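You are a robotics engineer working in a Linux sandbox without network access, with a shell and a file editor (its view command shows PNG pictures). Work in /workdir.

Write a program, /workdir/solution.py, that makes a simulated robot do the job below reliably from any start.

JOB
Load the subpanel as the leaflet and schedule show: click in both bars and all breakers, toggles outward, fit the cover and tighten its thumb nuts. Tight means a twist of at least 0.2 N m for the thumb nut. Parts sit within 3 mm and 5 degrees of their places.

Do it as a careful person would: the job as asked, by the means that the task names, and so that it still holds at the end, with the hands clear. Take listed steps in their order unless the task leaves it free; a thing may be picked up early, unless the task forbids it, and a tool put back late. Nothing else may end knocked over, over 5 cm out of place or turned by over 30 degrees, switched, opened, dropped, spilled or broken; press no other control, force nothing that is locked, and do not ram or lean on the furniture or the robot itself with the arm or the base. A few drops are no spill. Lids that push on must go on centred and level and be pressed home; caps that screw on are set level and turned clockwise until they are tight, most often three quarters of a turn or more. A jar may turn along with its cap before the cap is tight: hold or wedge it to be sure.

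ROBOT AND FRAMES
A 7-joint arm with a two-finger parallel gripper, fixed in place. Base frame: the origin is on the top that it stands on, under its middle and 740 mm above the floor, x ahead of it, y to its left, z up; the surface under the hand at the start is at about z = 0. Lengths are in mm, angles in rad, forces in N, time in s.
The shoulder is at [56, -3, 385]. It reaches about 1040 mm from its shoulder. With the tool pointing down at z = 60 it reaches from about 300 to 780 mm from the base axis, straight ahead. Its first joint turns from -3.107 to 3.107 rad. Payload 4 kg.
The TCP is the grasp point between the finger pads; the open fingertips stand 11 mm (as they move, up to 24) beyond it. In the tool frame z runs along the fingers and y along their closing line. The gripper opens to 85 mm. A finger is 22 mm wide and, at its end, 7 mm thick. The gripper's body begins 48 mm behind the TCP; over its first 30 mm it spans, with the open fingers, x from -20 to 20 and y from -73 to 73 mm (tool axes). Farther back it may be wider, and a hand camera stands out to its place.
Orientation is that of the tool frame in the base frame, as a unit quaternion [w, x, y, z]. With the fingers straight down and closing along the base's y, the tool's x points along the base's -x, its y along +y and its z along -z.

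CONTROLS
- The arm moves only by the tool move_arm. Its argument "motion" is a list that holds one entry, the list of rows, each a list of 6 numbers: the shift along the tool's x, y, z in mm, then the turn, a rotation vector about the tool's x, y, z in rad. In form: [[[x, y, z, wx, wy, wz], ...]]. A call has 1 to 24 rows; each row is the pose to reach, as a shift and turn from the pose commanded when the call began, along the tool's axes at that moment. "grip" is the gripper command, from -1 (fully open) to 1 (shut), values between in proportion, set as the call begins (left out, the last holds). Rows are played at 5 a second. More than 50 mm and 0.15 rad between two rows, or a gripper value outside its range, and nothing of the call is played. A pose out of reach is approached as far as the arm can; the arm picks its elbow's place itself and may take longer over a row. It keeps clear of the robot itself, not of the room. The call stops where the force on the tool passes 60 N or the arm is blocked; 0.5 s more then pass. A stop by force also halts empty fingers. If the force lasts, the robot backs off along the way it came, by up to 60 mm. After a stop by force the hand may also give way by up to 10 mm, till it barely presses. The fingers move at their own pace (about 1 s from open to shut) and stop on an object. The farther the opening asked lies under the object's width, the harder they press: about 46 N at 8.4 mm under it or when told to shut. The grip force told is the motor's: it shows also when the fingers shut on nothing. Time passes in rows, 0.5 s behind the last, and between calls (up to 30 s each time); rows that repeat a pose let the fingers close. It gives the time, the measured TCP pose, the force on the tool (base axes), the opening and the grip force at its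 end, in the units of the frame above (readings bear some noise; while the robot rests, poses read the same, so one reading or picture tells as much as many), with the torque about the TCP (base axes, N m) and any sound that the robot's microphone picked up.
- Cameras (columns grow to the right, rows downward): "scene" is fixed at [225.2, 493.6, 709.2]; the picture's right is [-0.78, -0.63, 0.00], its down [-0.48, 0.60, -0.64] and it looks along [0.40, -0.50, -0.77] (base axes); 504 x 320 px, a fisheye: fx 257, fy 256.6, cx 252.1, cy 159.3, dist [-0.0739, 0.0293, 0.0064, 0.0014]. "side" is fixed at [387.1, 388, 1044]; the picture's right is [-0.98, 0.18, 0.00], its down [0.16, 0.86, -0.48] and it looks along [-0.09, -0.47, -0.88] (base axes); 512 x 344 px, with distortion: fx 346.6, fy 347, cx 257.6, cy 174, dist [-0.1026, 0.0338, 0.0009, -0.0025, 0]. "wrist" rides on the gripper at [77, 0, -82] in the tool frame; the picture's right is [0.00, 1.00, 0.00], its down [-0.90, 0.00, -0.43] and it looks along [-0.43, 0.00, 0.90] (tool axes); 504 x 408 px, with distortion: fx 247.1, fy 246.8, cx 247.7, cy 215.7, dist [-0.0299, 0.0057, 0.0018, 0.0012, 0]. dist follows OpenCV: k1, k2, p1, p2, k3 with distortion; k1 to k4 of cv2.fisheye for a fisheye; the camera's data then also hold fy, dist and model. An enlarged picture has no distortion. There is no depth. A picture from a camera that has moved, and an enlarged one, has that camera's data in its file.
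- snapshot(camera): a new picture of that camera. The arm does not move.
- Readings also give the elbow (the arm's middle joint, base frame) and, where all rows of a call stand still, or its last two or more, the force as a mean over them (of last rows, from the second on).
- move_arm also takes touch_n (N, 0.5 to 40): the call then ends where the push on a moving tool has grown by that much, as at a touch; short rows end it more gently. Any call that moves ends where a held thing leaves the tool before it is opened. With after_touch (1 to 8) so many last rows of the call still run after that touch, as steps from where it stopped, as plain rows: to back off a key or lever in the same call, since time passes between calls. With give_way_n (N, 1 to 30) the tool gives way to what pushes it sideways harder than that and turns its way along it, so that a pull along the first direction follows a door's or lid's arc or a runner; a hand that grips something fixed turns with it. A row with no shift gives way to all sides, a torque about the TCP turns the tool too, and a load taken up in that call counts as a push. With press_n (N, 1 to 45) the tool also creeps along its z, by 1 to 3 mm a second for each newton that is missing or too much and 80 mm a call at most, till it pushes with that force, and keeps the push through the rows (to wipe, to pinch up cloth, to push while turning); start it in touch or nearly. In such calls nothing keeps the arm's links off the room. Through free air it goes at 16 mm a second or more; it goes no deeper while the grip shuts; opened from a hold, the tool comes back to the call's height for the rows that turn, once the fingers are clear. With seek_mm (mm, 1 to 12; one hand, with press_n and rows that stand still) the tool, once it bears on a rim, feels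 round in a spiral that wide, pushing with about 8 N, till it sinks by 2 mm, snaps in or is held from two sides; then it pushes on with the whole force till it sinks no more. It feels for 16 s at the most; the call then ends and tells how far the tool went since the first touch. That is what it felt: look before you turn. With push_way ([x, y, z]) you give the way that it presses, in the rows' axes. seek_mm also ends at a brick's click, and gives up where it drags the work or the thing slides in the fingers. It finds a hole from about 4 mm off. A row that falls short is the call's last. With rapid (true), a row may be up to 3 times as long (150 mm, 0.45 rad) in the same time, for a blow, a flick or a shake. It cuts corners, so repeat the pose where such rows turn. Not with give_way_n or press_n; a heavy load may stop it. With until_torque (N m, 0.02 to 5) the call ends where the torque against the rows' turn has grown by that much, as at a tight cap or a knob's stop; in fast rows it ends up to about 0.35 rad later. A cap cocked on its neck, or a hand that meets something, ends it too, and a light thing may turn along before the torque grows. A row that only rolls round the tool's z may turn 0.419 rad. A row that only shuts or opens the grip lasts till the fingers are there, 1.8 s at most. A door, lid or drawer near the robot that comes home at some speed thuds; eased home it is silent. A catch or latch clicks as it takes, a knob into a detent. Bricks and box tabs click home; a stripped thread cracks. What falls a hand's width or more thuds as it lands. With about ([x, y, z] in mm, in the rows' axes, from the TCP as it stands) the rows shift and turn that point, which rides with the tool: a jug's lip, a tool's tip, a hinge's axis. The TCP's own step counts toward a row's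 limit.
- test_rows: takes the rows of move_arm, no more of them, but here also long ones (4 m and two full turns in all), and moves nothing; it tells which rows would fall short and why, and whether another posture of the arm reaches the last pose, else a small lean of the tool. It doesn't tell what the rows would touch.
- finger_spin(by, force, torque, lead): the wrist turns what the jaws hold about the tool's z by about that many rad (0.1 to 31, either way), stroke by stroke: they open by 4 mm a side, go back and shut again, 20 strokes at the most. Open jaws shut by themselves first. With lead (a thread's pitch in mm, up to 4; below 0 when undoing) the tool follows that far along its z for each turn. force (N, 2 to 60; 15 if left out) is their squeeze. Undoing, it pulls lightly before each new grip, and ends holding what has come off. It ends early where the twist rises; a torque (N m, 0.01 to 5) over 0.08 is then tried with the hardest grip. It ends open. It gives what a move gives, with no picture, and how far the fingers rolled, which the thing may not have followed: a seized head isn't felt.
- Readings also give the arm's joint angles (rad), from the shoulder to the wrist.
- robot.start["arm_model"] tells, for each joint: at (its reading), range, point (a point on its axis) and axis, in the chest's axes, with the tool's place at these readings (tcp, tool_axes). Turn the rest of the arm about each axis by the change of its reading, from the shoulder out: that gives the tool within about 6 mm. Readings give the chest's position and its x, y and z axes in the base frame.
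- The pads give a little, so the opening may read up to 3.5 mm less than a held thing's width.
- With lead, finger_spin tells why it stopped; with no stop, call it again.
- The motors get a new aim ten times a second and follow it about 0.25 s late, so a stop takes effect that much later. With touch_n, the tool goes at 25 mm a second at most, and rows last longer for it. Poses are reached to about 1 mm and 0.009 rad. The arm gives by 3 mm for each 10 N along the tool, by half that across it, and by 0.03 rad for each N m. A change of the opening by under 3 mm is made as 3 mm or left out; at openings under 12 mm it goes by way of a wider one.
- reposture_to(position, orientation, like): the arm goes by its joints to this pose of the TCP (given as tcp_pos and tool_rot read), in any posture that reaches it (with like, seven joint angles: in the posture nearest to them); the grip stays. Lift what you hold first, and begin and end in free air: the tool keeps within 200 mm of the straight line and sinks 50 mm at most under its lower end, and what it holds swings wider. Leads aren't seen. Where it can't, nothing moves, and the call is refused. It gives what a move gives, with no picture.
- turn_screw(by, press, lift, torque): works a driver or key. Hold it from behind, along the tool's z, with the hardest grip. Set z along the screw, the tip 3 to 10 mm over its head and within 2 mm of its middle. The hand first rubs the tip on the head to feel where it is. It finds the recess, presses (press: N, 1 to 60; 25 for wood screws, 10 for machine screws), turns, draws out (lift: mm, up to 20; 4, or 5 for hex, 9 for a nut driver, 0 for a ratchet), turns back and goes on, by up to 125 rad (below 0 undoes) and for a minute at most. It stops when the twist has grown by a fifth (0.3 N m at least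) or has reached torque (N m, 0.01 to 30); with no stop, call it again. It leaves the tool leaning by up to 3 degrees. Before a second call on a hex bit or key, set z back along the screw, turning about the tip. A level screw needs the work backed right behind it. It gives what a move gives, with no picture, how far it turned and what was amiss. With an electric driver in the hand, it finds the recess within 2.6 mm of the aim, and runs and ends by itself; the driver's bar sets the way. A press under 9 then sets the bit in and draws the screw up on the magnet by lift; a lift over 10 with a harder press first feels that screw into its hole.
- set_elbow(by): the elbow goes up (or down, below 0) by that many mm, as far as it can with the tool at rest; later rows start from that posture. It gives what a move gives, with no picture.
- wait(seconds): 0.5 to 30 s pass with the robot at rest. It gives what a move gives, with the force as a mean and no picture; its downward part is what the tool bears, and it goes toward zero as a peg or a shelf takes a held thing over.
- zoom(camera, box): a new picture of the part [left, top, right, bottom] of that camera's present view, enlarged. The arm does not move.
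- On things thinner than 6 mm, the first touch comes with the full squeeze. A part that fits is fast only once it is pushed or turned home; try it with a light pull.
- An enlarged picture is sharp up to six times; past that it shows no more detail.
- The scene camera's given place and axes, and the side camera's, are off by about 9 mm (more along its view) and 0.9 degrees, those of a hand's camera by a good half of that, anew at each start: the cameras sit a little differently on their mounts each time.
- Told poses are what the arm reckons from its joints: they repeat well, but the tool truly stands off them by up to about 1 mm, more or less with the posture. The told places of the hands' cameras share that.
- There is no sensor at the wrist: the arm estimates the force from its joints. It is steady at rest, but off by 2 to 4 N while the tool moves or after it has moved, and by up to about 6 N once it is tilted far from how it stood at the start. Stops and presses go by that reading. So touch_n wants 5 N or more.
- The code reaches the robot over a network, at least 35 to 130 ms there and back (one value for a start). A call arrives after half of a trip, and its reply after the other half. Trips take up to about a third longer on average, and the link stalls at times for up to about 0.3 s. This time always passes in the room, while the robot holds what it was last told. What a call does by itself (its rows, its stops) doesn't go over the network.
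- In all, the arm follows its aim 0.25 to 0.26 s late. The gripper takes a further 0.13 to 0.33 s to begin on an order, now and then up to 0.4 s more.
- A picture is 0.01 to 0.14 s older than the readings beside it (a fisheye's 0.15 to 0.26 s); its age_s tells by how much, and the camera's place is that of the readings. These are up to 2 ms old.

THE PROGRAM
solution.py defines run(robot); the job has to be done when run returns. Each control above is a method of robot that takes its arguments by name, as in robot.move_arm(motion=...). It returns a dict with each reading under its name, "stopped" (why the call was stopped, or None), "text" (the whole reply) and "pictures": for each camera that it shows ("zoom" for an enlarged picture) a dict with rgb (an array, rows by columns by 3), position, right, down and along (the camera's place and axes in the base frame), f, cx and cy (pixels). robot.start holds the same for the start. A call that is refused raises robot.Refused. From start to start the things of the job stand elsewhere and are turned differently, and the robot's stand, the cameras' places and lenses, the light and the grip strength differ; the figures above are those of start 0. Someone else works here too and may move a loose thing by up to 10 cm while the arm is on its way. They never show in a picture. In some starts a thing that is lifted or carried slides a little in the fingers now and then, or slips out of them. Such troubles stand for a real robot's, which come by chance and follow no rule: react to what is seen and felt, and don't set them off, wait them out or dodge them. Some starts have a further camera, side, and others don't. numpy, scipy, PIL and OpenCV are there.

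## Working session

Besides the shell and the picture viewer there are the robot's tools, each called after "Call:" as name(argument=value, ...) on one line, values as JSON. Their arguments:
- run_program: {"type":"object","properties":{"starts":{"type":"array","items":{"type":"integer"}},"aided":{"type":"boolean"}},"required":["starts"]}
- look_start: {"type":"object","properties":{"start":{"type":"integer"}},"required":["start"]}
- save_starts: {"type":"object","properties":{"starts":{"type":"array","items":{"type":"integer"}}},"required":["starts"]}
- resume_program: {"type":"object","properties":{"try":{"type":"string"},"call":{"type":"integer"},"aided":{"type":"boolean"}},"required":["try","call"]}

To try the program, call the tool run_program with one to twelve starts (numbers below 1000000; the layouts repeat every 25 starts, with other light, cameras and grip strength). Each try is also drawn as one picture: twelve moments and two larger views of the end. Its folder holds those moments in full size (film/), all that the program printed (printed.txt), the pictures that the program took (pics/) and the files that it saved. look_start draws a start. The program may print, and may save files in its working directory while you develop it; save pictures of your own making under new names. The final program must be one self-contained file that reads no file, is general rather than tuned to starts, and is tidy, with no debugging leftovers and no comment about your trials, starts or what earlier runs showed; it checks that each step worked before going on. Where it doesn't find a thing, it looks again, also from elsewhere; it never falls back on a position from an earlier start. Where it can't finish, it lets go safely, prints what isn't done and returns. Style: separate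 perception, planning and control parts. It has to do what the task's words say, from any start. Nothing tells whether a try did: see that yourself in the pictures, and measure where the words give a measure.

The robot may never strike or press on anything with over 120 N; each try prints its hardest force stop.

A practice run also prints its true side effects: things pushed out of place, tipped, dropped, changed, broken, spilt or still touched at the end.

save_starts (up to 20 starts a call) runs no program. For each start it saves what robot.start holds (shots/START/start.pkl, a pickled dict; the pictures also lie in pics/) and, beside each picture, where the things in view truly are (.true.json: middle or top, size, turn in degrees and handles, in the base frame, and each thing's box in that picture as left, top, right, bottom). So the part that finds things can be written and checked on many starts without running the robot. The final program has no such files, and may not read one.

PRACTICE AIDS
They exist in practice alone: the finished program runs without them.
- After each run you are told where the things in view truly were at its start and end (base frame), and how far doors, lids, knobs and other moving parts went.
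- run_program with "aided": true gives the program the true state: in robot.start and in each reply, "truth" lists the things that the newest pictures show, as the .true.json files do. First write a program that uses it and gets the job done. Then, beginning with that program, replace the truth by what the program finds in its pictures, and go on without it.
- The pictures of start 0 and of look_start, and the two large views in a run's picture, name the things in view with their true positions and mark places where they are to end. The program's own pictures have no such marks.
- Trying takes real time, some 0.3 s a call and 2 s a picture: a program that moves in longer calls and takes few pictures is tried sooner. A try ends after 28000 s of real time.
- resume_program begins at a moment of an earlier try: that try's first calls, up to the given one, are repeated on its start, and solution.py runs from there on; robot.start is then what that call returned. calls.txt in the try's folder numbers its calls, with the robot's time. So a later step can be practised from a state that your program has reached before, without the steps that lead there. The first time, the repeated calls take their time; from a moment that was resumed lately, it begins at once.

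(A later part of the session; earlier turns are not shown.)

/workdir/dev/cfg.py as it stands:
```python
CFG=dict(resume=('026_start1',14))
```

```bash
cd /workdir; cat src/d_search.py
```

```text
# ======================================================================================
# Perception: searching the table for things
# ======================================================================================

def shade(rgb):
    """Lightness, warmth (red over blue) and greenness of colours, each on a log scale."""
    return np.log(np.asarray(rgb, np.float32) + 8) @ np.float32([[1 / 3, 1, -0.5], [1 / 3, 0, 1], [1 / 3, -1, -0.5]])


def table_shade(views):
    """The shade of the wooden top, which makes up the warmer part of the ground round the robot."""
    ground = np.array([radius * heading(angle) for radius in range(200, 600, 20) for angle in range(-90, 90, 3)])
    shades = np.vstack([shade(view.colours(ground[view.shows(ground, Boxes())])) for view in views])
    return np.median(shades[shades[:, 1] > np.percentile(shades[:, 1], 45)], axis=0)


class PlanMap:
    """The edges and tints that several pictures agree on, as seen from straight above, level by level."""
    WAYS = 12
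    GREY, NOT_GREY, WARM, NOT_WARM = range(WAYS, WAYS + 4)

    def __init__(self, views, table, low, high, cell, blockers=Boxes()):
        self.views, self.table, self.blockers = views, table, blockers
        self.low, self.cell = np.array(low[:2], float), cell
        self.size = ((np.array(high[:2]) - self.low) / cell).astype(int) // 4 * 4
        self.levels = {}

    def layer(self, view, height):
        """One picture laid flat at this height: edge directions (as doubled angles), warmth and weight."""
        columns, rows = ((np.arange(n // 4) * 4 + 1.5) * self.cell + start for n, start in zip(self.size, self.low))
        points = np.stack(np.meshgrid(columns, rows, height), -1)[:, :, 0]
        steepness = unit(view.eye - points)[..., 2]
        usable = view.frames(points, 6) & (steepness > 0.55)
        if not usable.any():
            return 0.0
        usable[usable] = ~(view.fingers.grown(3) + self.blockers).hide(points[usable], view.eye)
        weight = cv2.erode((usable * steepness ** 4).astype(np.float32), np.ones((2, 2)))
        pixels, weight = (cv2.resize(a.astype(np.float32), self.size) for a in (view.project(points), weight))
        per_cell = self.cell * view.focal[0] / (view.eye[2] - height)
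        flat = view.sample(cv2.GaussianBlur(view.tone, (0, 0), 0.4 * per_cell), pixels)
        dx, dy = cv2.Sobel(flat, -1, 1, 0, scale=1 / 8), cv2.Sobel(flat, -1, 0, 1, scale=1 / 8)
        xx, yy, xy = (cv2.transform(a * b, np.ones((1, 3))) for a, b in ((dx, dx), (dy, dy), (dx, dy)))
        energy = xx + yy + 0.45 ** 2
        warmth = 2 * np.log(flat[..., 0] / flat[..., 2]) - self.table[1]
        return np.stack([(xx - yy) / energy, 2 * xy / energy, warmth, np.ones_like(xx)]) * weight

    def level(self, height):
        """Votes (up to 100) in each cell for an edge facing each of the ways, and for the tints."""
        if height not in self.levels:
            total = np.zeros((4, *self.size[::-1]), np.float32)
            for view in self.views:
                total += self.layer(view, height)
            cos, sin, warmth, sure = total / (total[3] + 0.03)
            doubled = 2 * np.pi * np.arange(self.WAYS) / self.WAYS
            edges = [np.maximum(cos * np.cos(a) + sin * np.sin(a), -0.2) for a in doubled]
            grey, warm = (np.clip(10 * sign * warmth - 1.4, -1, 1) * sure for sign in (-1, 1))
            self.levels[height] = [(100 * image).astype(np.int16) for image in edges + [grey, -grey, warm, -warm]]
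        return self.levels[height]

    def match(self, shape, rest, count):
        """The most likely poses of a shape that rests like this."""
        points, facing, tint = plan_marks(shape, rest)
        levels = [self.level(int(round(z / 8) * 8)) for z in points[:, 2]]
        radius = np.linalg.norm(points[:, :2], axis=1).max()
        pad = int(radius / self.cell) + 2
        padded = {id(level): [np.pad(image, pad) for image in level] for level in {id(l): l for l in levels}.values()}
        width, depth = self.size
        best, best_yaw = np.zeros((depth, width), np.int16), np.zeros((depth, width), np.float32)
        for yaw in np.arange(-180, 180, np.degrees(1.5 * self.cell / radius)):
            cells = np.rint(apply(turn(Z, yaw), points)[:, :2] / self.cell).astype(int) + pad
            ways = np.rint((facing + np.radians(yaw)) / np.pi * self.WAYS).astype(int) % self.WAYS
            votes = np.zeros_like(best)
            for level, channel, (u, v) in zip(levels, np.where(tint, tint, ways), cells):
                votes += padded[id(level)][channel][v:v + depth, u:u + width]
            best_yaw[votes > best] = yaw
            np.maximum(best, votes, out=best)
        found = []
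        for _ in range(count):
            v, u = np.unravel_index(best.argmax(), best.shape)
            if best[v, u] < 15 * len(points):
                break
            pose = shift(*(self.low + self.cell * np.array([u, v])), 0) @ turn(Z, best_yaw[v, u]) @ rest
            found.append(Fit(pose, best[v, u] / 100 / len(points)))
            cv2.circle(best, (int(u), int(v)), int(max(0.3 * radius, 12) / self.cell), 0, -1)
        return found


def plan_marks(shape, rest):
    """What a resting shape shows from above: points, with the way that the edge there faces or
    else the tint to be found there. Points just round the shape are to show the table."""
    def some(rows, count):
        return np.resize(dice.permutation(rows), (count * bool(len(rows)), 5))

    dice = np.random.default_rng(0)
    points, tangents = apply(rest, shape.points), shape.tangents @ rest[:3, :3].T
    upper = shape.outline & (abs(tangents[:, 2]) < 0.1) & (points[:, 2] > 1)
    for side in range(0, 360, 90):
        eye = apply(inverse(rest), 5000 * Z + 100 * heading(side))
        upper &= ~shape.body.grown(-0.15).hide(shape.sharp + 0.5 * rest[2, :3], eye)
    marks = [some(np.column_stack([points, np.arctan2(tangents[:, 0], -tangents[:, 1]), 0 * upper])[upper], 96)]

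    body, margin = shape.body.at(rest), 2 + 0.03 * shape.radius
    spots = dice.uniform(-1, 1, (3000, 3)) * (shape.radius + 4 * margin) * (X + Y)
    tops = spots + body.top(spots)[:, None] * Z
    around = np.array([body.top(spots + margin * k * heading(a)) > 0 for k in (1, 3) for a in range(0, 360, 45)])
    warm = (shape.warm.at(rest).distance(tops) < 1.5).any(0)
    inner = around[:8].all(0) & (tops[:, 2] > 0)
    beside = around[8:].any(0) & ~around[:8].any(0) & (tops[:, 2] == 0)
    outside = PlanMap.NOT_GREY if (inner & ~warm).any() else PlanMap.NOT_WARM
    for chosen, tint in ((inner & ~warm, PlanMap.GREY), (inner & warm, PlanMap.WARM), (beside, outside)):
        marks.append(some(np.column_stack([tops, 0 * warm, tint + 0 * warm])[chosen], 32))
    marks = np.vstack(marks)
    return marks[:, :3], marks[:, 3], marks[:, 4].astype(int)


def shown_share(view, shape, pose, blockers):
    return view.shows(apply(pose, shape.points[::len(shape.points) // 30 + 1]) + 0.5 * Z, blockers).mean()


def covered(view, points, blockers):
    """Tells round which points on the table a picture shows enough to find a part there."""
    framed = np.all([view.shows(points + 30 * heading(angle), Boxes()) for angle in range(0, 360, 90)], axis=0)
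    return framed & view.shows(points, blockers) & (unit(view.eye - points)[:, 2] > 0.72)


def best_views(views, shape, pose, blockers, count=3):
    """The pictures that show most of a thing, and most sharply."""
    worth = np.array([shown_share(view, shape, pose, blockers) ** 2 / view.grain(pose[:3, 3]) for view in views])
    return [views[i] for i in np.argsort(-worth)[:count] if worth[i] > 0.15 * worth.max()]


def face_shades(boxes, share, solids, views, steepest=-0.5):
    """The shades that pictures show on the faces of some boxes; `steepest` leaves out upright faces."""
    points, normals = boxes.faces(share)
    shades = [np.zeros((0, 3))]
    for view in views:
        facing = points[((unit(view.eye - points) * normals).sum(1) > 0.35) & (normals[:, 2] > steepest)]
        shades.append(shade(view.colours(facing[view.shows(facing, solids)])))
    return np.vstack(shades)


def breaker_misfits(model, pose, views, blockers, table):
    """How badly the colours of body and toggle suit each kind of breaker of this width."""
    boxes = model.shape.body.at(pose)
    body = face_shades(boxes[1:3], 0.6, boxes + blockers, views, steepest=0.5)
    toggle = face_shades(boxes[3:], 0.45, boxes + blockers, views)
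    misfits = {}
    for kind in (kind for kind in KINDS if kind.model is model):
        misfits[kind] = abs(np.median(body[:, 0]) - table[0] - kind.lightness) if len(body) else 0.5
        if len(body) and len(toggle):
            seen, due = np.array([np.median(toggle, 0) - np.median(body, 0), kind.toggle]) * [0.4, 1, 2]
            misfits[kind] += np.linalg.norm(seen - due * np.clip(seen @ due / (due @ due), 0.6, 1.6))
        else:
            misfits[kind] += 0.25
    return misfits


def screw_evidence(shape, pose, views, blockers):
    """Above 0 where the pictures show screws on the bar's top or a plain bottom, below 0 for the opposite."""
    along = np.arange(5 - shape.high[1], shape.high[1] - 5, 0.5).reshape(-1, 20)
    evidence = 0.0
    for view, (height, sign) in itertools.product(views, ((17.6, 1), (-0.2, -1))):
        points = apply(pose, along[..., None] * Y + height * Z)
        slant = sign * unit(view.eye - points[:, 10]) @ pose[:3, 2]
        usable = (slant > 0.3) & (view.grain(points[0, 0]) < 2.2 * slant)
        usable &= view.shows(points[:, 0], blockers) & view.shows(points[:, -1], blockers)
        if usable.sum() >= 3:
            profile = shade(view.colours(points[usable])).mean(0)
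            ripple = np.linalg.norm(np.fft.rfft(profile, axis=0)[1:4]) / 10
            evidence += sign * np.clip(np.log(ripple / 0.025), -1, 1)
    return evidence


@dataclass(eq=False)
class Part:
    model: Model
    pose: np.ndarray
    score: float = 0.0
    misfits: dict = field(default_factory=dict)     # how badly it suits each kind
    grain: float = np.inf                           # mm per pixel in the sharpest picture of it
    screws: float = 0.0                             # how clearly a bar's screws were seen

    @property
    def kind(self):
        return min(self.misfits, key=self.misfits.get)

    @property
    def sharp(self):
        return self.grain < (1.5 if self.model is PLATE else 1.0)

    @property
    def middle(self):
        return apply(self.pose, self.model.shape.middle)

    @property
    def body(self):
        return self.model.shape.body.at(self.pose)

    @property
    def hull(self):
        """The body, with the cover counted as one block."""
        return box(145, 125, (0, 18)).at(self.pose) if self.model is PLATE else self.body


def leading(guesses):
    """The guesses that are promising and not far behind a rival at the same spot."""
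    middles, scores = np.array([guess.middle[:2] for guess in guesses]), np.array([guess.score for guess in guesses])
    return [guess for guess, middle in zip(guesses, middles)
            if guess.score > max(0.3, scores[np.linalg.norm(middles - middle, axis=1) < 25].max() - 0.12)]


def judge(model, guess, views, blockers, table):
    """Fits a part near the guess. An upright breaker has the same outline either way round."""
    views = best_views(views, model.shape, guess, blockers)
    yaws = (0, 180) if model in BREAKERS and guess[2, 2] > 0.9 else (0,)
    return max((score_part(model, guess @ turn(Z, yaw), views, blockers, table) for yaw in yaws),
               key=lambda part: part.score)


def score_part(model, guess, views, blockers, table):
    """The part that fits near the guess, scored by its edges and its colours."""
    shape = model.shape
    found = fit(shape, guess, views, FLAT, 5, blockers)
    part = Part(model, found.pose, misfits={kind: 0.0 for kind in KINDS if kind.model is model})
    warmth = face_shades(part.body[:3] if model in BREAKERS else part.body, 0.7, part.body + blockers, views)[:, 1]
    if found.score > 0.2 and len(warmth):
        tinted = (warmth - table[1]) * (1 if len(shape.warm) else -1) > 0.08
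        part.score = found.score * min(1, found.seen / 0.2) * min(1, tinted.mean() / 0.7)
        part.grain = min(view.grain(part.middle) for view in views)
    if part.score and model in BREAKERS:
        part.misfits = breaker_misfits(model, part.pose, views, blockers, table)
        part.score -= 0.25 * min(part.misfits[part.kind], 0.8)
    if part.score and model in BARS:
        part.screws = screw_evidence(shape, part.pose, views, blockers)
        if part.screws < 0:
            part.pose, part.screws = part.pose @ about(8.5 * Z, turn(Y, 180)), -part.screws
    return part


class Scene:
    """What is known of the worktop: the panel, the boards behind it, and the parts."""
    FAMILIES = ((PLATE,), BREAKERS, (LONG,), (SHORT,), (KNOB,))

    def __init__(self, table):
        self.table = table
        self.panel, self.boards = None, {}
        self.loose, self.fitted = [], []

    def fixtures(self):
        return solid(STAND, FENCE.at(self.panel), *(shape.body.at(pose) for shape, pose in self.boards.items()))

    def solids(self, without=None, with_panel=True):
        parts = [part.body for part in self.loose + self.fitted if part is not without]
        return solid(self.fixtures(), *parts, *([PANEL.body.at(self.panel)] if with_panel else []))

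    def move_panel(self, pose):
        """Takes over a newer sighting of the panel, which stays flat on the table."""
        pose = frame(pose[:3, 3] * (X + Y), pose[:3, 0], Z)
        for part in self.fitted:
            part.pose = pose @ inverse(self.panel) @ part.pose
        self.panel = pose

    def region(self):
        corners = box(630, (-400, 440), 0).at(self.panel).corners()
        return np.maximum(corners.min(0)[:2], REACH[0]), np.minimum(corners.max(0)[:2], REACH[1])

    def ground(self):
        """Points all over the part of the worktop where something may lie within reach."""
        points = apply(self.panel, [(x, y, 10) for x in range(-600, 601, 40) for y in range(-340, 421, 40)])
        taken = (self.fixtures() + PANEL_HULL.at(self.panel)).distance(points).min(0) < 15
        return points[~taken & (np.linalg.norm((points - SHOULDER)[:, :2], axis=1) < 900)]

    def candidates(self, kind, doubtful):
        """The loose parts that are of this kind, or may be for all that was seen of them."""
        family = next(family for family in self.FAMILIES if kind.model in family)
        return [part for part in self.loose
                if part.kind is kind or part.model in family and (doubtful or not part.sharp)]

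    def panel_guesses(self, views):
        return [found.pose for found in PlanMap(views, self.table, *REACH, 5.0).match(PANEL, SAME, 3)]

    def find_boards(self, views):
        """Looks for the leaflet and the schedule, which stand behind the panel and face its front."""
        guesses = [self.panel @ shift(x, y, 0) for x in range(-500, 501, 40) for y in (210, 250, 290)]
        self.boards = {}
        for shape in (LEAFLET, SCHEDULE_BOARD):
            blockers = self.fixtures() + PANEL_HULL.at(self.panel)
            fits = [fit(shape, guess, best_views(views, shape, guess, blockers, 2), FLAT, 30, blockers)
                    for guess, gap in zip(guesses, shape.body.gaps(guesses, blockers)) if gap > -15]
            found = max(fits, key=lambda each: each.weight, default=Fit(SAME))
            if found.score > 0.35:
                self.boards[shape] = found.pose

    def track(self, views):
        """Refits the loose parts in view; drops and returns those that are no longer there."""
        gone = []
        for part in self.loose:
            blockers = self.solids(without=part)
            if max(shown_share(view, part.model.shape, part.pose, blockers) for view in views) > 0.75:
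                now = judge(part.model, part.pose, views, blockers, self.table)
                if now.score > LIKELY and now.grain < 1.5 * part.grain:
                    vars(part).update(vars(now))
                elif now.score < UNLIKELY:
                    gone.append(part)
        self.loose = [part for part in self.loose if part not in gone]
        return gone

    def search(self, views, low, high, models, thorough=False):
        """Adds the parts of these models that the pictures show in a region, or corrects them.
        A thorough search also tries the places and the ways to lie that only a fall brings about."""
        fixed, plan = self.fixtures() + PANEL_HULL.at(self.panel), None
        for family in self.FAMILIES:
            if not any(model in models and self.due(model) for model in family):
                continue
            if PLATE in family:
                self.search_map(PlanMap(views, self.table, low, high, 5.0, fixed), family, thorough)
            else:
                plan = plan or PlanMap(views, self.table, low, high, 3.0, fixed if thorough else fixed + self.cover())
                self.search_map(plan, family, thorough)
        for model in MODELS:
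            if sum(part.model is model and part.score > SURE for part in self.loose) >= self.due(model):
                self.loose = [part for part in self.loose if part.model is not model or part.score > SURE]

    def due(self, model):
        """How many parts of this model are still to be fitted."""
        return sum(place.kind.model is model for place in PLACES) - sum(part.model is model for part in self.fitted)

    def cover(self):
        return solid(*(part.hull for part in self.loose if part.model is PLATE))

    def search_map(self, plan, family, thorough):
        guesses = [Part(model, found.pose, found.score) for model in family
                   for rest in model.rests(model.lying + model.fallen * thorough)
                   for found in plan.match(model.shape, rest, 20 if family is BREAKERS else 6)]
        rivals = []
        for guess in leading([guess for guess in guesses if guess.body.gaps(SAME, plan.blockers)[0] > -7]):
            beside = [part.body for part in self.loose if part.body.gaps(SAME, guess.body)[0] > -4]
            rivals.append(judge(guess.model, guess.pose, plan.views, solid(plan.blockers, *beside), self.table))
        for part in sorted(rivals, key=lambda rival: -rival.score):
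            on_cover = part.model is not PLATE and part.body.gaps(SAME, self.cover())[0] < -3
            if part.score > (SURE if on_cover else LIKELY) and part.body.gaps(SAME, plan.blockers)[0] > -3:
                self.admit(replace(part, pose=shift(2 * on_cover * Z) @ part.pose))

    def admit(self, part):
        """Takes a sighting in, unless it overlaps a part that is better founded."""
        def merit(sighting):
            return sighting.score * {LONG: 0.6, SHORT: 0.6, KNOB: 0.45}.get(sighting.model, 1)

        clashes = [other for other in self.loose if part.body.gaps(SAME, other.body)[0] < -4
                   or part.model is other.model is PLATE]
        if all(merit(part) > merit(other) and part.grain < 1.5 * other.grain for other in clashes):
            self.loose = [other for other in self.loose if other not in clashes] + [part]


SURE, LIKELY, UNLIKELY = 0.5, 0.33, 0.2     # scores
REACH = (-450, -950), (950, 950)
```

```bash
cd /workdir; cat src/c_vision.py; cat dev/tail.py dev/harness.py dev/build.py dev/lg.sh
```

```text
# ======================================================================================
# Perception: pictures, and fitting a shape's edges to them
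# ======================================================================================

class View:
    """A picture of the hand camera, with the place of the camera and of the fingers."""

    def __init__(self, picture, told, opening, mount):
        self.rgb = picture['rgb']
        self.tone = cv2.GaussianBlur(np.sqrt(self.rgb.astype(np.float32) + 4), (0, 0), 0.7)
        self.size = np.array(self.rgb.shape[1::-1])
        self.focal = np.array([picture['f'], picture.get('fy', picture['f'])], float)
        self.centre = np.array([picture['cx'], picture['cy']], float)
        self.distortion = picture.get('dist', np.zeros(5))
        self.told, self.tool = told, told @ inverse(CAMERA_ON_TOOL)
        self.fingers = (fingers(int(round(opening))) + box(30, 38, (-90, -64))).at(self.tool)
        self.remount(mount)

    def remount(self, mount):
        """Takes account of how the camera truly sits on its mount."""
        self.pose = self.told @ mount
        self.eye = self.pose[:3, 3]

    def project(self, points):
        local = (points - self.eye) @ self.pose[:3, :3]
        depth = np.maximum(local[..., 2], 1e-3)
        x, y = np.clip(local[..., 0] / depth, -2, 2), np.clip(local[..., 1] / depth, -2, 2)
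        k1, k2, p1, p2, k3 = self.distortion
        r2 = x * x + y * y
        radial = 1 + r2 * (k1 + r2 * (k2 + r2 * k3))
        bent = np.stack([x * radial + 2 * p1 * x * y + p2 * (r2 + 2 * x * x),
                         y * radial + 2 * p2 * x * y + p1 * (r2 + 2 * y * y)], -1)
        return bent * self.focal + self.centre

    def grain(self, point):
        """The size of a pixel there, in mm."""
        return np.linalg.norm(point - self.eye) / self.focal[0]

    def frames(self, points, border=4):
        pixels = self.project(points)
        return ((pixels > border) & (pixels < self.size - 1 - border)).all(-1)

    def shows(self, points, blockers):
        """Tells which points lie in the picture with neither the fingers nor a blocker before them."""
        shown = self.frames(points)
        if shown.any():
            middle = points[shown].mean(0)
            spread = np.linalg.norm(points[shown] - middle, axis=1).max()
            sight = np.linspace(middle, self.eye, int(np.linalg.norm(self.eye - middle) / 30) + 2)
            blockers = self.fingers.grown(1.5) + blockers
            near = blockers[blockers.distance(sight).min(1) < spread + 15]
            shown[shown] = ~near.hide(points[shown], self.eye)
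        return shown

    def sample(self, image, pixels):
        flat = pixels.reshape(len(pixels), -1, 2).astype(np.float32)
        values = cv2.remap(image, flat, None, cv2.INTER_LINEAR, borderMode=cv2.BORDER_REPLICATE)
        return values.reshape(pixels.shape[:-1] + image.shape[2:])

    def colours(self, points):
        return self.sample(self.rgb, self.project(points)) if len(points) else np.zeros((0, 3))


@dataclass
class Edges:
    """What pictures show across a shape's edges: per edge point, the nearest steps in colour."""
    point: np.ndarray
    across: np.ndarray
    pixel: np.ndarray       # mm per pixel across the edge
    length: np.ndarray      # of the point's piece of edge, in pixels
    offset: np.ndarray
    strength: np.ndarray

    @staticmethod
    def joined(parts):
        return Edges(*(np.concatenate(column) for column in zip(*(vars(part).values() for part in parts))))

    def match(self, moved, spread):
        """Offset and weight of the step that suits each point best once it has moved across."""
        spread = np.maximum(spread, 0.7 * self.pixel)[:, None]
        weight = self.strength * np.exp(-0.5 * ((self.offset - moved[..., None]) / spread) ** 2)
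        best = weight.argmax(-1)
        return self.offset[np.arange(len(self.point)), best], weight.max(-1)

    def slopes(self, pivot):
        """How far each point moves across its edge for a shift, and a turn about the pivot."""
        return np.hstack([self.across, np.cross(self.point - pivot, self.across)])


def find_edges(shape, pose, view, reach, blockers):
    """Looks for colour steps within `reach` of each visible edge point; None if there are few."""
    eye = apply(inverse(pose), view.eye)
    sight, grain = unit(shape.points - eye), np.linalg.norm(shape.points - eye, axis=1) / view.focal[0]
    facing = np.linalg.norm(np.cross(sight, shape.tangents), axis=1)
    resolved = shape.outline | (abs((sight * shape.discs).sum(1)) > 2.5 * grain)
    seen = (facing > 0.3) & resolved & view.frames(apply(pose, shape.points))
    seen[seen] = ~shape.body.grown(-0.15).hide(shape.sharp[seen], eye)
    seen[seen] = view.shows(apply(pose, shape.points[seen]), blockers)
    if seen.sum() < 6:
        return None
    point, tangent = apply(pose, shape.points[seen]), shape.tangents[seen] @ pose[:3, :3].T
    across = unit(np.cross(point - view.eye, tangent))
    at = view.project(point)
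    along = unit(view.project(point + 0.5 * tangent) - at)
    normal = along[:, ::-1] * [-1, 1]
    per_mm = ((view.project(point + 0.5 * across) - at) * normal).sum(1) * 2
    normal, pixel = normal * np.sign(per_mm)[:, None], 1 / abs(per_mm)
    span = int(np.clip(reach / np.median(pixel), 2, 60)) + 2
    run = np.arange(-span, span + 0.1, 0.5)
    grid = (at[:, None, None] + run[:, None, None] * normal[:, None, None]
            + np.array([-1.5, 0, 1.5])[:, None] * along[:, None, None])
    strip = view.sample(view.tone, grid)
    profile = strip.mean(2)
    step = np.linalg.norm(profile[:, 2:] - profile[:, :-2], axis=2)
    askew = np.linalg.norm(strip[:, 2:-2, 2] - strip[:, 2:-2, 0], axis=2) / 3
    before, here, after = step[:, :-2], step[:, 1:-1], step[:, 2:]
    peak = (here > before) & (here >= after)
    offset = run[2:-2] + 0.25 * (before - after) / np.minimum(before + after - 2 * here, -1e-6)
    clear = np.maximum(here - askew, 0) * peak
    strength = clear ** 2 / (clear ** 2 + 0.3 ** 2)
    order = np.argsort(-strength * (1 - 0.3 * abs(run[2:-2]) / span), axis=1)[:, :5]
    strength = np.pad(np.take_along_axis(strength, order, 1), ((0, 0), (0, 5 - order.shape[1])))
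    offset = np.pad(np.take_along_axis(offset * peak, order, 1), ((0, 0), (0, 5 - order.shape[1])))
    return Edges(point, across, pixel, (shape.lengths * facing / grain)[seen], offset * pixel[:, None], strength)


def settle(edges, slopes, spread, start=None, known=0.0, worth=20):
    """Least squares on the matched steps, drawn ever tighter. The unknowns are scaled so that
    1 is their usual size; `known` is how far they have strayed from their usual value already.
    The points err together, so they count as no more than `worth` independent ones."""
    change = np.zeros(slopes.shape[1]) if start is None else start
    for width in np.geomspace(max(spread, 0.25), 0.25, 6):
        offset, weight = edges.match(slopes @ change, width)
        weight = weight * worth / max(weight.sum(), worth) / (0.25 * edges.pixel ** 2 + 0.25 ** 2)
        system = slopes.T @ (slopes * weight[:, None]) + np.eye(len(change))
        change = np.linalg.solve(system, slopes.T @ (weight * offset) - known)
    return change


def scan(edges, slopes, reach):
    """The best of a grid of values of the first three unknowns, and the grid's step in mm."""
    step = max(reach / 5, 0.8 * np.median(edges.pixel))
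    ticks = np.arange(-int(reach / step), int(reach / step) + 1) * step
    scale = np.percentile(abs(slopes[:, :3]), 95, axis=0) + 1e-3
    grid = np.array(list(itertools.product(*[ticks[abs(ticks) <= 3 * s] / s for s in scale])))
    some = slice(None, None, len(slopes) // 200 + 1)
    few = Edges(*(column[some] for column in vars(edges).values()))
    votes = few.match(grid @ slopes[some, :3].T, 0.6 * step)[1] @ few.length
    return np.pad(grid[votes.argmax()], (0, slopes.shape[1] - 3)), step


def freedom(shifts, turns):
    """The ways that a thing may move, as columns (shift, turn in rad) of their usual size. The
    first two shifts and the first turn are the ones that are searched widely."""
    columns = [np.r_[v, 0, 0, 0] for v in shifts] + [np.r_[0, 0, 0, np.radians(v)] for v in turns]
    columns.insert(2, columns.pop(len(shifts)))
    return np.column_stack(columns)


FLAT = freedom([10 * X, 10 * Y], [10 * Z])
NEARLY_FLAT = freedom([2 * X, 2 * Y, 0.6 * Z], [2 * Z, 0.15 * X, 0.15 * Y])
ALMOST_FIXED = freedom([1.5 * X, 1.5 * Y, 1.0 * Z], [0.3 * Z, 0.15 * X, 0.15 * Y])
ANY_WAY = freedom([10 * X, 10 * Y, 10 * Z], [10 * Z, 5 * X, 5 * Y])


@dataclass
class Fit:
    pose: np.ndarray
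    score: float = 0.0      # the share of the visible edges that the pictures bear out
    seen: float = 0.0       # how many edge points were visible, against all in the shape's outline
    weight: float = 0.0     # how many pixels of edge speak for it, beyond what chance gives


def fit(shape, pose, views, ways, reach, blockers=Boxes()):
    """Moves the shape in the given ways until its edges lie on those of the pictures."""
    result, total = Fit(pose), np.zeros(ways.shape[1])
    for window in [reach] + [w for w in (3.0, 1.2) if w < reach]:
        found = [find_edges(shape, result.pose, view, 1.3 * window, blockers) for view in views]
        if not any(found):
            return Fit(result.pose)
        edges = Edges.joined([part for part in found if part])
        pivot = apply(result.pose, shape.middle)
        slopes = edges.slopes(pivot) @ ways
        start, spread = scan(edges, slopes, window) if window == reach > 1.5 else (None, window / 3)
        change = settle(edges, slopes, spread, start, total)
        total += change
        motion = ways @ change
        matched = edges.match(slopes @ change, 0.4)[1]
        result = Fit(shift(motion[:3]) @ about(pivot, twist(motion[3:])) @ result.pose, matched.mean(),
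                     len(slopes) / shape.outline.sum(), (matched - 0.3) @ edges.length)
    return result


def fit_in_hand(shape, grip, was_up, view, blockers):
    """Where a part lies between the pads, and whether it has slid there. Unless it has, its slant and
    its height along `was_up` (in its own frame) are known from the table that it was taken off."""
    pose, closing = view.tool @ inverse(grip.pose), view.tool[:3, 1]
    up = pose[:3, :3] @ was_up
    level = np.cross(closing, up)
    unmoved = fit(shape, pose, [view], freedom([2 * level, 0.6 * up, 0.5 * closing],
                                               [0.15 * closing, 0.3 * up, 0.15 * level]), 4, blockers)
    ways = freedom([2 * level, 2 * up, 0.5 * closing], [2.5 * closing, 0.4 * up, 0.4 * level])
    pinch = apply(view.tool, (fingertip(grip.width) - 7) * Z)
    guesses = [shift(-drop * unit(Z - closing * closing[2])) @ about(pinch, turn(closing, angle)) @ pose
               for drop in range(0, 36, 5) for angle in np.r_[-45:46:7.5]]
    moved = max((fit(shape, guess, [view], ways, 4, blockers) for guess in guesses
                 if shape.body.at(guess).distance(pinch[None]).min() < 9), key=lambda each: each.weight, default=unmoved)
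    distance, angle = difference(moved.pose @ shift(shape.middle), unmoved.pose @ shift(shape.middle))
    slid = moved.weight > (1.35 if distance > 3 or angle > 7 else 2.2) * unmoved.weight + 20
    return moved if slid else unmoved, slid


def calibrate(shape, pose, views):
    """Finds how the camera sits on its mount, and the pose of a thing that it saw from several sides."""
    usual = np.r_[[6.0] * 3, [0.012] * 3]
    mount, total = SAME, np.zeros(9)
    for view in views:
        view.remount(mount)
    loose = [fit(shape, fit(shape, pose, [view], FLAT, 22).pose, [view], ANY_WAY, 5) for view in views]
    good = [(view, each.pose) for view, each in zip(views, loose) if each.score > 0.7 * max(f.score for f in loose)]
    for stage in range(4):
        found, slopes = [], []
        for view, own_pose in good:
            edges = find_edges(shape, own_pose if stage == 0 else pose, view, 2.0, Boxes())
            if stage == 0:
                moved = edges.point - apply(pose @ inverse(own_pose), edges.point)
                edges.offset = edges.match(np.zeros(len(moved)), 0.5)[0][:, None] + (moved * edges.across).sum(1)[:, None]
                edges.strength = edges.strength.max(1, keepdims=True)
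            on_mount = -edges.slopes(view.eye) @ np.kron(np.eye(2), view.pose[:3, :3]) * usual
            found.append(edges)
            slopes.append(np.hstack([on_mount, edges.slopes(pose[:3, 3]) @ FLAT * 10]))
        change = settle(Edges.joined(found), np.vstack(slopes), 20 if stage == 0 else 1.0, None, total, 1000)
        total += change
        mount = mount @ shift(change[:3] * usual[:3]) @ twist(change[3:6] * usual[3:])
        motion = FLAT @ change[6:] * 10
        pose = shift(motion[:3]) @ about(pose[:3, 3], twist(motion[3:])) @ pose
        for view in views:
            view.remount(mount)
    return mount, fit(shape, pose, views, FLAT, 1.2)


# ---------------- development harness ----------------
import sys, time, pickle, os, traceback, glob
np.set_printoptions(precision=2, suppress=True, linewidth=220)
exec(open('/workdir/dev/harness.py').read())
CFG = {}
exec(open('/workdir/dev/cfg.py').read())
_run = run
DEV = dict(calls=0, t=0.0, pic=0, depth=0)
def s6(T): return np.r_[T[:3, 3], np.degrees(rotvec(T))].round(1)
def log(*a): LOG.write(f"{DEV['calls']:4d} {DEV['t']:6.0f} " + ' '.join(str(x) for x in a) + '\n')
class Spy:
    def __init__(s, robot): s._r = robot; s.start = robot.start; s.Refused = robot.Refused
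    def __getattr__(s, name):
        f = getattr(s._r, name)
        def call(**kw):
            try: r = f(**kw)
            except s.Refused as e: log('REFUSED', name, e); raise
            DEV['calls'] += 1; DEV['t'] = r.get('time', DEV['t'])
            if 'truth' in r: DEV['truth'] = r['truth']
            if 'tcp_pos' in r and name not in ('snapshot', 'zoom'):
                extra = [l[:170] for l in r['text'].split('\n') if not l.startswith(('time', 'tcp_pos', 'tool_rot', 'ft_force', 'torque', 'opening', 'finger_force', 'joint', 'elbow', 'chest', 'mean f'))]
                extra = [l.replace('out of reach, approached as far as the arm can:','OOR').replace("the force on the tool changed by as much as was asked; the commanded pose now lies on the row's line, as far along as the tool got", 'touch') for l in extra]
                o = {k: (np.round(v, 2) if k != 'push_way' else '') for k, v in kw.items() if k != 'motion'}
                log('   .', name if name != 'move_arm' else len(kw['motion'][0]), *[f'{k}={v}' for k, v in o.items()], 'p', np.array(r['tcp_pos']), 'F', np.array(r['ft_force']), 'Tz', r['torque'][2], 'op', r['opening'], 'q', np.array(r['joint angles']).round(1), 'el', round(r['elbow'][2]), *extra)
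            return r
        return call
def pack(p): return dict(model=MODELS.index(p.model), pose=p.pose, score=p.score, misfits={KINDS.index(k): v for k, v in p.misfits.items()}, grain=p.grain, screws=p.screws)
def unpack(d): return Part(MODELS[d['model']], d['pose'], d['score'], {KINDS[k]: v for k, v in d['misfits'].items()}, d['grain'], d['screws'])
def dump_scene(sc):
    return sc and dict(table=sc.table, panel=sc.panel, boards={(0 if k is LEAFLET else 1): v for k, v in sc.boards.items()}, loose=[pack(p) for p in sc.loose], fitted=[pack(p) for p in sc.fitted])
def load_scene(d):
    sc = Scene(d['table']); sc.panel = d['panel']; sc.boards = {(LEAFLET, SCHEDULE_BOARD)[k]: v for k, v in d['boards'].items()}
    sc.loose = [unpack(p) for p in d['loose']]; sc.fitted = [unpack(p) for p in d['fitted']]; return sc
def desc(p, sc=None):
    if p is None: return 'None'
    up = 'xyz'[abs(p.pose[2, :3]).argmax()]; up = ('+' if p.pose[2, 'xyz'.index(up)] > 0 else '-') + up
    m = sorted(p.misfits.values())
    return f"<{p.kind.name[:9]} {p.middle.round().astype(int)} {up} s={p.score:.2f} g={p.grain:.1f}" + (f" mis={m[0]:.2f}/{m[1]:.2f}" if len(m) > 1 else f" scr={p.screws:.1f}" if p.model in BARS else '') + '>'
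def wrap(cls, name, before=None, after=None):
    f = getattr(cls, name)
    def g(self, *a, **k):
        if before: log(name, before(self, *a, **k))
        t = time.process_time(); r = f(self, *a, **k)
        if after: log(name, '->', after(self, r, *a, **k), f'cpu={time.process_time() - t:.1f}')
        return r
    setattr(cls, name, g)
def install_spies():
    global fit
    view0 = Arm.view
    def view(self, picture):
        v = view0(self, picture); n = DEV['calls']; v.n = n
        d = {k: x for k, x in picture.items() if k != 'rgb'}; job = DEV.get('job')
        d.update(jpg=cv2.imencode('.jpg', picture['rgb'][:, :, ::-1], [cv2.IMWRITE_JPEG_QUALITY, 96, cv2.IMWRITE_JPEG_SAMPLING_FACTOR, cv2.IMWRITE_JPEG_SAMPLING_FACTOR_444])[1], told=v.told, opening=self.opening, mount=self.mount, truth=DEV.get('truth'),
                 held=self.held and (self.held.pose, self.held.width), scene=job and dump_scene(job.scene), part=job and job.part and pack(job.part), step=DEV.get('step'))
        pickle.dump(d, open(f'v{n:04d}.pkl', 'wb')); log('   pic', 'zoom' if 'dist' not in picture else 'wide'); return v
    Arm.view = view
    fit0 = fit
    def fit(shape, pose, views, ways, reach, blockers=Boxes()):
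        r = fit0(shape, pose, views, ways, reach, blockers); who = sys._getframe(1).f_code.co_name
        if who not in ('judge', 'score_part', 'fit_in_hand', 'calibrate', 'find_boards', '<listcomp>', '<genexpr>'): log('   fit', who, f's={r.score:.2f} seen={r.seen:.2f}', s6(inverse(pose) @ r.pose))
        return r
    global fit_in_hand
    fih = fit_in_hand
    def fit_in_hand(shape, grip, up, view, blockers):
        r, slid = fih(shape, grip, up, view, blockers); pose = view.tool @ inverse(grip.pose)
        log('   in_hand', f's={r.score:.2f} seen={r.seen:.2f} w={r.weight:.0f}', s6(shift(-shape.middle) @ inverse(pose) @ r.pose @ shift(shape.middle)), 'SLID' * bool(slid)); return r, slid
    def save(self, place):
        k = PLACES.index(place); DEV['step'] = k
        pickle.dump(dict(scene=dump_scene(self.scene), mount=self.arm.mount, offs=self.arm.camera_offsets, lens=self.arm.lens_picture, calls=DEV['calls']), open(f'state{k:02d}.pkl', 'wb'))
        if k >= CFG.get('stop', 99): raise Missing('dev stop')
        return f'===== {k} {place.kind.name} {place.where}'
    wrap(Job, 'fill', save)
    wrap(Scout, 'survey', None, lambda s, r: f'{len(s.scene.boards)} boards\n' + '\n'.join(desc(p) for p in s.scene.loose))
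    wrap(Scout, 'measure_panel', None, lambda s, r, *a: (r, s6(s.arm.mount), r and s6(s.scene.panel)))
    wrap(Scout, 'inspect', lambda s, p: desc(p), lambda s, r, p: desc(r))
    wrap(Scout, 'tour', lambda s, *a: '')
    wrap(Scene, 'track', None, lambda s, r, v: 'gone ' + ' '.join(desc(p) for p in r))
    wrap(Scene, 'search', None, lambda s, r, *a, **k: len(s.loose))
    tilt = lambda T: round(np.degrees(np.arccos(np.clip(-T[2, 2], -1, 1))))
    wrap(Job, 'pick_up', lambda s, p, *a: desc(p), lambda s, r, *a: f'w={s.arm.held.width:.0f} tilt={tilt(s.arm.tool)}')
    wrap(Job, 'carry', None, lambda s, r, *a: f'place={r[1]} tilt={tilt(s.arm.tool)}')
    wrap(Job, 'twist', None, lambda s, r, nut, g, length, od: f'{r} len={length} od={od} z={s.arm.tool[2,3]:.1f}')
    for n in ('set_down', 'install', 'recover'): wrap(Job, n, lambda s, *a: '')
    wrap(Job, 'let_go', lambda s, *a, **k: f'snaps={s.arm.snaps} pops={s.arm.pops}')
    err0 = Setback.__init__
    def err(self, *a):
        if a and a[0] != 'no clear route': log('SETBACK', *a)
        else: log('   noroute')
        err0(self, *a)
    Setback.__init__ = err
def run(robot):
    global LOG
    globals()['print'] = lambda *a: (log('PRINT', *a), sys.stdout.write(' '.join(map(str, a))[:CFG.get('cut', 150)] + '\n'))
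    LOG = open('log.txt', 'w', buffering=1); install_spies(); t0 = time.time()
    init0 = Job.__init__
    def init(self, arm): init0(self, arm); DEV['job'] = self; arm.lens_picture = robot.start['pictures']['wrist']
    Job.__init__ = init
    if 'resume' in CFG:
        folder, k = CFG['resume']; st = pickle.load(open(f'/workdir/runs/{folder}/state{k:02d}.pkl', 'rb')); DEV['calls'] = st['calls']
        robot.start['pictures'] = {'wrist': st['lens']}
        def survey(self): self.scene = load_scene(st['scene']); self.arm.mount = st['mount']; self.arm.camera_offsets = st['offs']
        Scout.survey = survey
        fill0 = Job.complete; Job.complete = lambda self, place: fill0(self, place) if PLACES.index(place) >= k else None
    if 'skip' in CFG:
        fill1 = Job.complete; Job.complete = lambda self, place: fill1(self, place) if PLACES.index(place) not in CFG['skip'] else None
    try: _run(Spy(robot))
    except Exception: log(traceback.format_exc()); print('CRASH', traceback.format_exc()[-500:])
    print(f"step {DEV.get('step')} t={DEV['t']:.0f} real={time.time() - t0:.0f}")
import glob,sys
def source(upto='z'):
    return ''.join(open(f).read() for f in sorted(glob.glob('/workdir/src/?_*.py')) if f.split('/')[-1][0]<=upto)
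def load(g,upto='z'):
    for f in sorted(glob.glob('/workdir/src/?_*.py')):
        if f.split('/')[-1][0]<=upto: exec(compile(open(f).read(),f,'exec'),g)
if __name__=='__main__':
    s=source().rstrip()+'\n'
    if len(sys.argv)>1: s+='\n\n'+open(sys.argv[1]).read()
    open('/workdir/solution.py','w').write(s); compile(s,'solution.py','exec'); print(len(s.split('\n')),'lines')
#!/bin/bash
# usage: lg.sh run [from_call] [to_call] [all]
f=$(ls -d /workdir/runs/$1* | head -1)/log.txt
awk -v a=${2:-0} -v b=${3:-99999} '/^ *[0-9]+ +[0-9]+ /{n=$1} n>=a && n<=b' $f | grep -v " pic " | if [ -z "$4" ]; then grep -v "^ *[0-9]* *[0-9]*    \. \|track -> gone  cpu\|search ->"; else cat; fi | sed 's/  */ /g' | cut -c1-${W:-190}
```

```bash
cd /workdir; cat dev/ed.py; cat dev/t_fail.py; cat dev/t_plan.py; cat dev/d.py; echo "CFG=dict(stop=0, cut=30)" > dev/cfg.py; python dev/build.py dev/tail.py
```

```text
def sub(f,a,b,n=1):
    f='/workdir/'+f if '/' in f else __import__('glob').glob(f'/workdir/src/{f}_*.py')[0]
    s=open(f).read(); assert s.count(a)>=1,(f,a); assert n!=1 or s.count(a)==1,(f,a,s.count(a)); open(f,'w').write(s.replace(a,b))
def between(f,a,b,new):
    f='/workdir/'+f if '/' in f else __import__('glob').glob(f'/workdir/src/{f}_*.py')[0]
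    s=open(f).read(); assert s.count(a)==1,(a,s.count(a)); i=s.index(a); j=s.index(b,i+1) if b else len(s); open(f,'w').write(s[:i]+new+s[j:])
from t_plan import *
def plot(sc,part,tag):
    im=np.full((400,400,3),255,np.uint8); c=apply(inverse(sc.panel),part.middle)
    for B,col in((sc.solids(part),(0,0,0)),(part.body,(0,0,255))):
        for C in B.at(inverse(sc.panel)).corners().reshape(-1,8,3):
            P=((C[:,:2]-c[:2])*[1,-1]+200).astype(np.int32); cv2.polylines(im,[cv2.convexHull(P)],True,col,1)
    b=(apply(inverse(sc.panel),SHOULDER)[:2]-c[:2])*[1,-1]; cv2.arrowedLine(im,(200,200),tuple((200+unit(b)*150).astype(int)),(0,200,0),1); cv2.putText(im,f'{tag} r={np.linalg.norm(b):.0f} z={c[2]:.0f}',(4,16),0,.6,(255,0,0),2); im[-1]=0; im[:,-1]=0
    return im
ims=[]
for s in (list(map(int,sys.argv[1:])) or range(25)):
    sc=truth_scene(s)
    for pl in PLACES[:-2]:
        c=[p for p in sc.loose if p.kind is pl.kind]
        if not c: print(s,'none',pl.kind.name); continue
        k=[grip_costs(p.pose,p.model.grips,sc.solids(p)).min() for p in c]; p=c[int(np.argmin(k))]
        if np.isinf(min(k)): ims.append(plot(sc,p,f'{s} {pl.kind.name[:7]}'))
        sc.loose.remove(p); p.pose=sc.panel@pl.pose; sc.fitted.append(p)
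print(len(ims)); mosaic(ims,5)
from d import *
from t_scene import NAMES
B=pickle.load(open('tmp/big.pkl','rb'))
def truth_scene(s,flip=0):
    sc=Scene(None); sc.panel=true_pose(s,'subpanel'); sc.boards={LEAFLET:B[s]['leaf'] if s in B else sc.panel@shift(0,215,0),SCHEDULE_BOARD:sc.panel@shift(-375,272,0)}
    for t in truth_things(s):
        if t['name'] not in NAMES: continue
        k=NAMES[t['name']]; m=k.model; r=m.rests(m.lying)[0 if t["tilt"]<45 else 1 if m in BARS else 1+flip]
        yaw=t['yaw']+(180*flip if m in BARS else 0)
        sc.loose.append(Part(m,shift(*t['centre'][:2],0)@turn(Z,yaw)@r,1,{k:0}))
    return sc
def chain(tr,pose):
    out=[]
    for i in range(5):
        g=tr.grips(pose)
        if not g: return out+['FAIL'],pose
        g=g[0]; p,last=tr.targets(g)[0]; t=lambda T:int(round(np.degrees(np.arccos(-(T@g.pose)[2,2]))))
        out.append(f"{g.width:.0f}:{t(pose)}>{t(p)}"); pose=p
        if last: return out,pose
if __name__=='__main__':
  for s in (list(map(int,sys.argv[1:])) or range(25)):
    sc=truth_scene(s); out=[]; t0=time.time()
    for pl in PLACES:
        if pl.kind is THUMB_NUT: sc.loose.append(Part(KNOB,sc.panel@shift(400,180,0),1,{THUMB_NUT:0}))
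        c=[p for p in sc.loose if p.kind is pl.kind]
        if not c: out.append('-'); continue
        p=min(c,key=lambda p:grip_costs(p.pose,p.model.grips,sc.solids(p)).min()); tr=Transfer(sc,p,pl); ch,pose=chain(tr,p.pose); out.append(','.join(map(str,ch)))
        sc.loose.remove(p); p.pose=tr.goals[0]; sc.fitted.append(p)
    print(s,round(time.time()-t0),' '.join(out))
import sys,pickle,glob,json,time; sys.path.insert(0,'/workdir/dev')
import build; build.load(globals())
from layouts import things as truth_things
np.set_printoptions(precision=2,suppress=True,linewidth=200)
STARTS=sorted(int(d.split('/')[-1]) for d in glob.glob('/workdir/data/*'))
def LV(f,mount=np.eye(4)):
    p=pickle.load(open(f if f.endswith('.pkl') else f+'.pkl','rb')); T=np.eye(4); T[:3,:3]=p['rot'];T[:3,3]=p['tcp']
    v=View(p,frame(p['position'],np.array(p['right']),p['along']),p['opening'],mount); v.read=T; return v
def views(s,pat,mount=np.eye(4)): return [LV(f,mount) for f in sorted(glob.glob(f'/workdir/data/{s}/{pat}.pkl'))]
def true_pose(s,name):
    t=[t for t in truth_things(s) if t['name']==name][0]; return shift(*t['centre'][:2],0)@turn(Z,t['yaw'])
def canvas(v,k=2,gain=1.0): return np.clip(cv2.resize(v.rgb[:,:,::-1],None,fx=k,fy=k,interpolation=cv2.INTER_CUBIC)*gain,0,255).astype(np.uint8)
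def dots(im,v,P,col=(0,255,0),r=0):
    k=im.shape[1]/v.size[0]
    for u,w in np.round((v.project(P)+.5)*k-.5).astype(int):
        if 0<=u<im.shape[1] and 0<=w<im.shape[0]: im[max(w-r,0):w+r+1,max(u-r,0):u+r+1]=col
def draw(im,v,shape,pose,col=(0,255,0),r=0):
    ok=~shape.body.grown(-.15).hide(shape.sharp,apply(inverse(pose),v.eye)); dots(im,v,apply(pose,shape.points[ok]),col,r)
def wire(im,v,B,col=(0,255,255)):
    C=B.corners().reshape(-1,8,3)
    for c in C:
        for i in range(8):
            for b in (1,2,4):
                if not i&b: dots(im,v,np.linspace(c[i],c[i|b],int(np.linalg.norm(c[i]-c[i|b])*2)+2),col)
def mosaic(ims,nc,out='/workdir/tmp/m.png'):
    h=max(i.shape[0] for i in ims);w=max(i.shape[1] for i in ims); ims=[cv2.copyMakeBorder(i,0,h-i.shape[0],0,w-i.shape[1],0) for i in ims]
    while len(ims)%nc: ims.append(ims[0]*0)
    cv2.imwrite(out,np.vstack([np.hstack(ims[i:i+nc]) for i in range(0,len(ims),nc)]))
def show6(T): return np.r_[T[:3,3],np.degrees(rotvec(T))]
def unpack(d): return d and Part(MODELS[d['model']], d['pose'], d['score'], {KINDS[k]: v for k, v in d['misfits'].items()}, d['grain'], d['screws'])
def load_scene(d):
    if not d: return None
    sc = Scene(d['table']); sc.panel = d['panel']; sc.boards = {(LEAFLET, SCHEDULE_BOARD)[k]: v for k, v in d['boards'].items()}
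    sc.loose = [unpack(p) for p in d['loose']]; sc.fitted = [unpack(p) for p in d['fitted']]; return sc
def RD(run): return glob.glob(f'/workdir/runs/{run}*')[0]
def RV(run,n,mount=None):
    p=pickle.load(open(f'{RD(run)}/v{n:04d}.pkl','rb')); p['rgb']=cv2.imdecode(p['jpg'],1)[:,:,::-1].copy()
    v=View(p,p['told'],p['opening'],p['mount'] if mount is None else mount); v.d=p; v.n=n; v.scene=load_scene(p['scene']); v.part=unpack(p['part']); return v
def RVS(run,a=0,b=9999,mount=None): return [RV(run,n,mount) for n in sorted(int(f[-8:-4]) for f in glob.glob(RD(run)+'/v*.pkl')) if a<=n<=b]
def RS(run,k):
    st=pickle.load(open(f'{RD(run)}/state{k:02d}.pkl','rb')); return load_scene(st['scene']),st
def desc(p):
    if p is None: return 'None'
    up = 'xyz'[abs(p.pose[2, :3]).argmax()]; up = ('+' if p.pose[2, 'xyz'.index(up)] > 0 else '-') + up
    m = sorted(p.misfits.values())
    return f"<{p.kind.name[:9]} {p.middle.round().astype(int)} {up} s={p.score:.2f} g={p.grain:.1f}" + (f" mis={m[0]:.2f}/{m[1]:.2f}" if len(m) > 1 else f" scr={p.screws:.1f}" if p.model in BARS else '') + '>'
def overlay(v,sc,k=2,gain=1.0):
    im=canvas(v,k,gain)
    for p in sc.loose+sc.fitted: draw(im,v,p.model.shape,p.pose,(0,255,0) if p in sc.loose else (255,255,0))
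    return im
1949 lines
```

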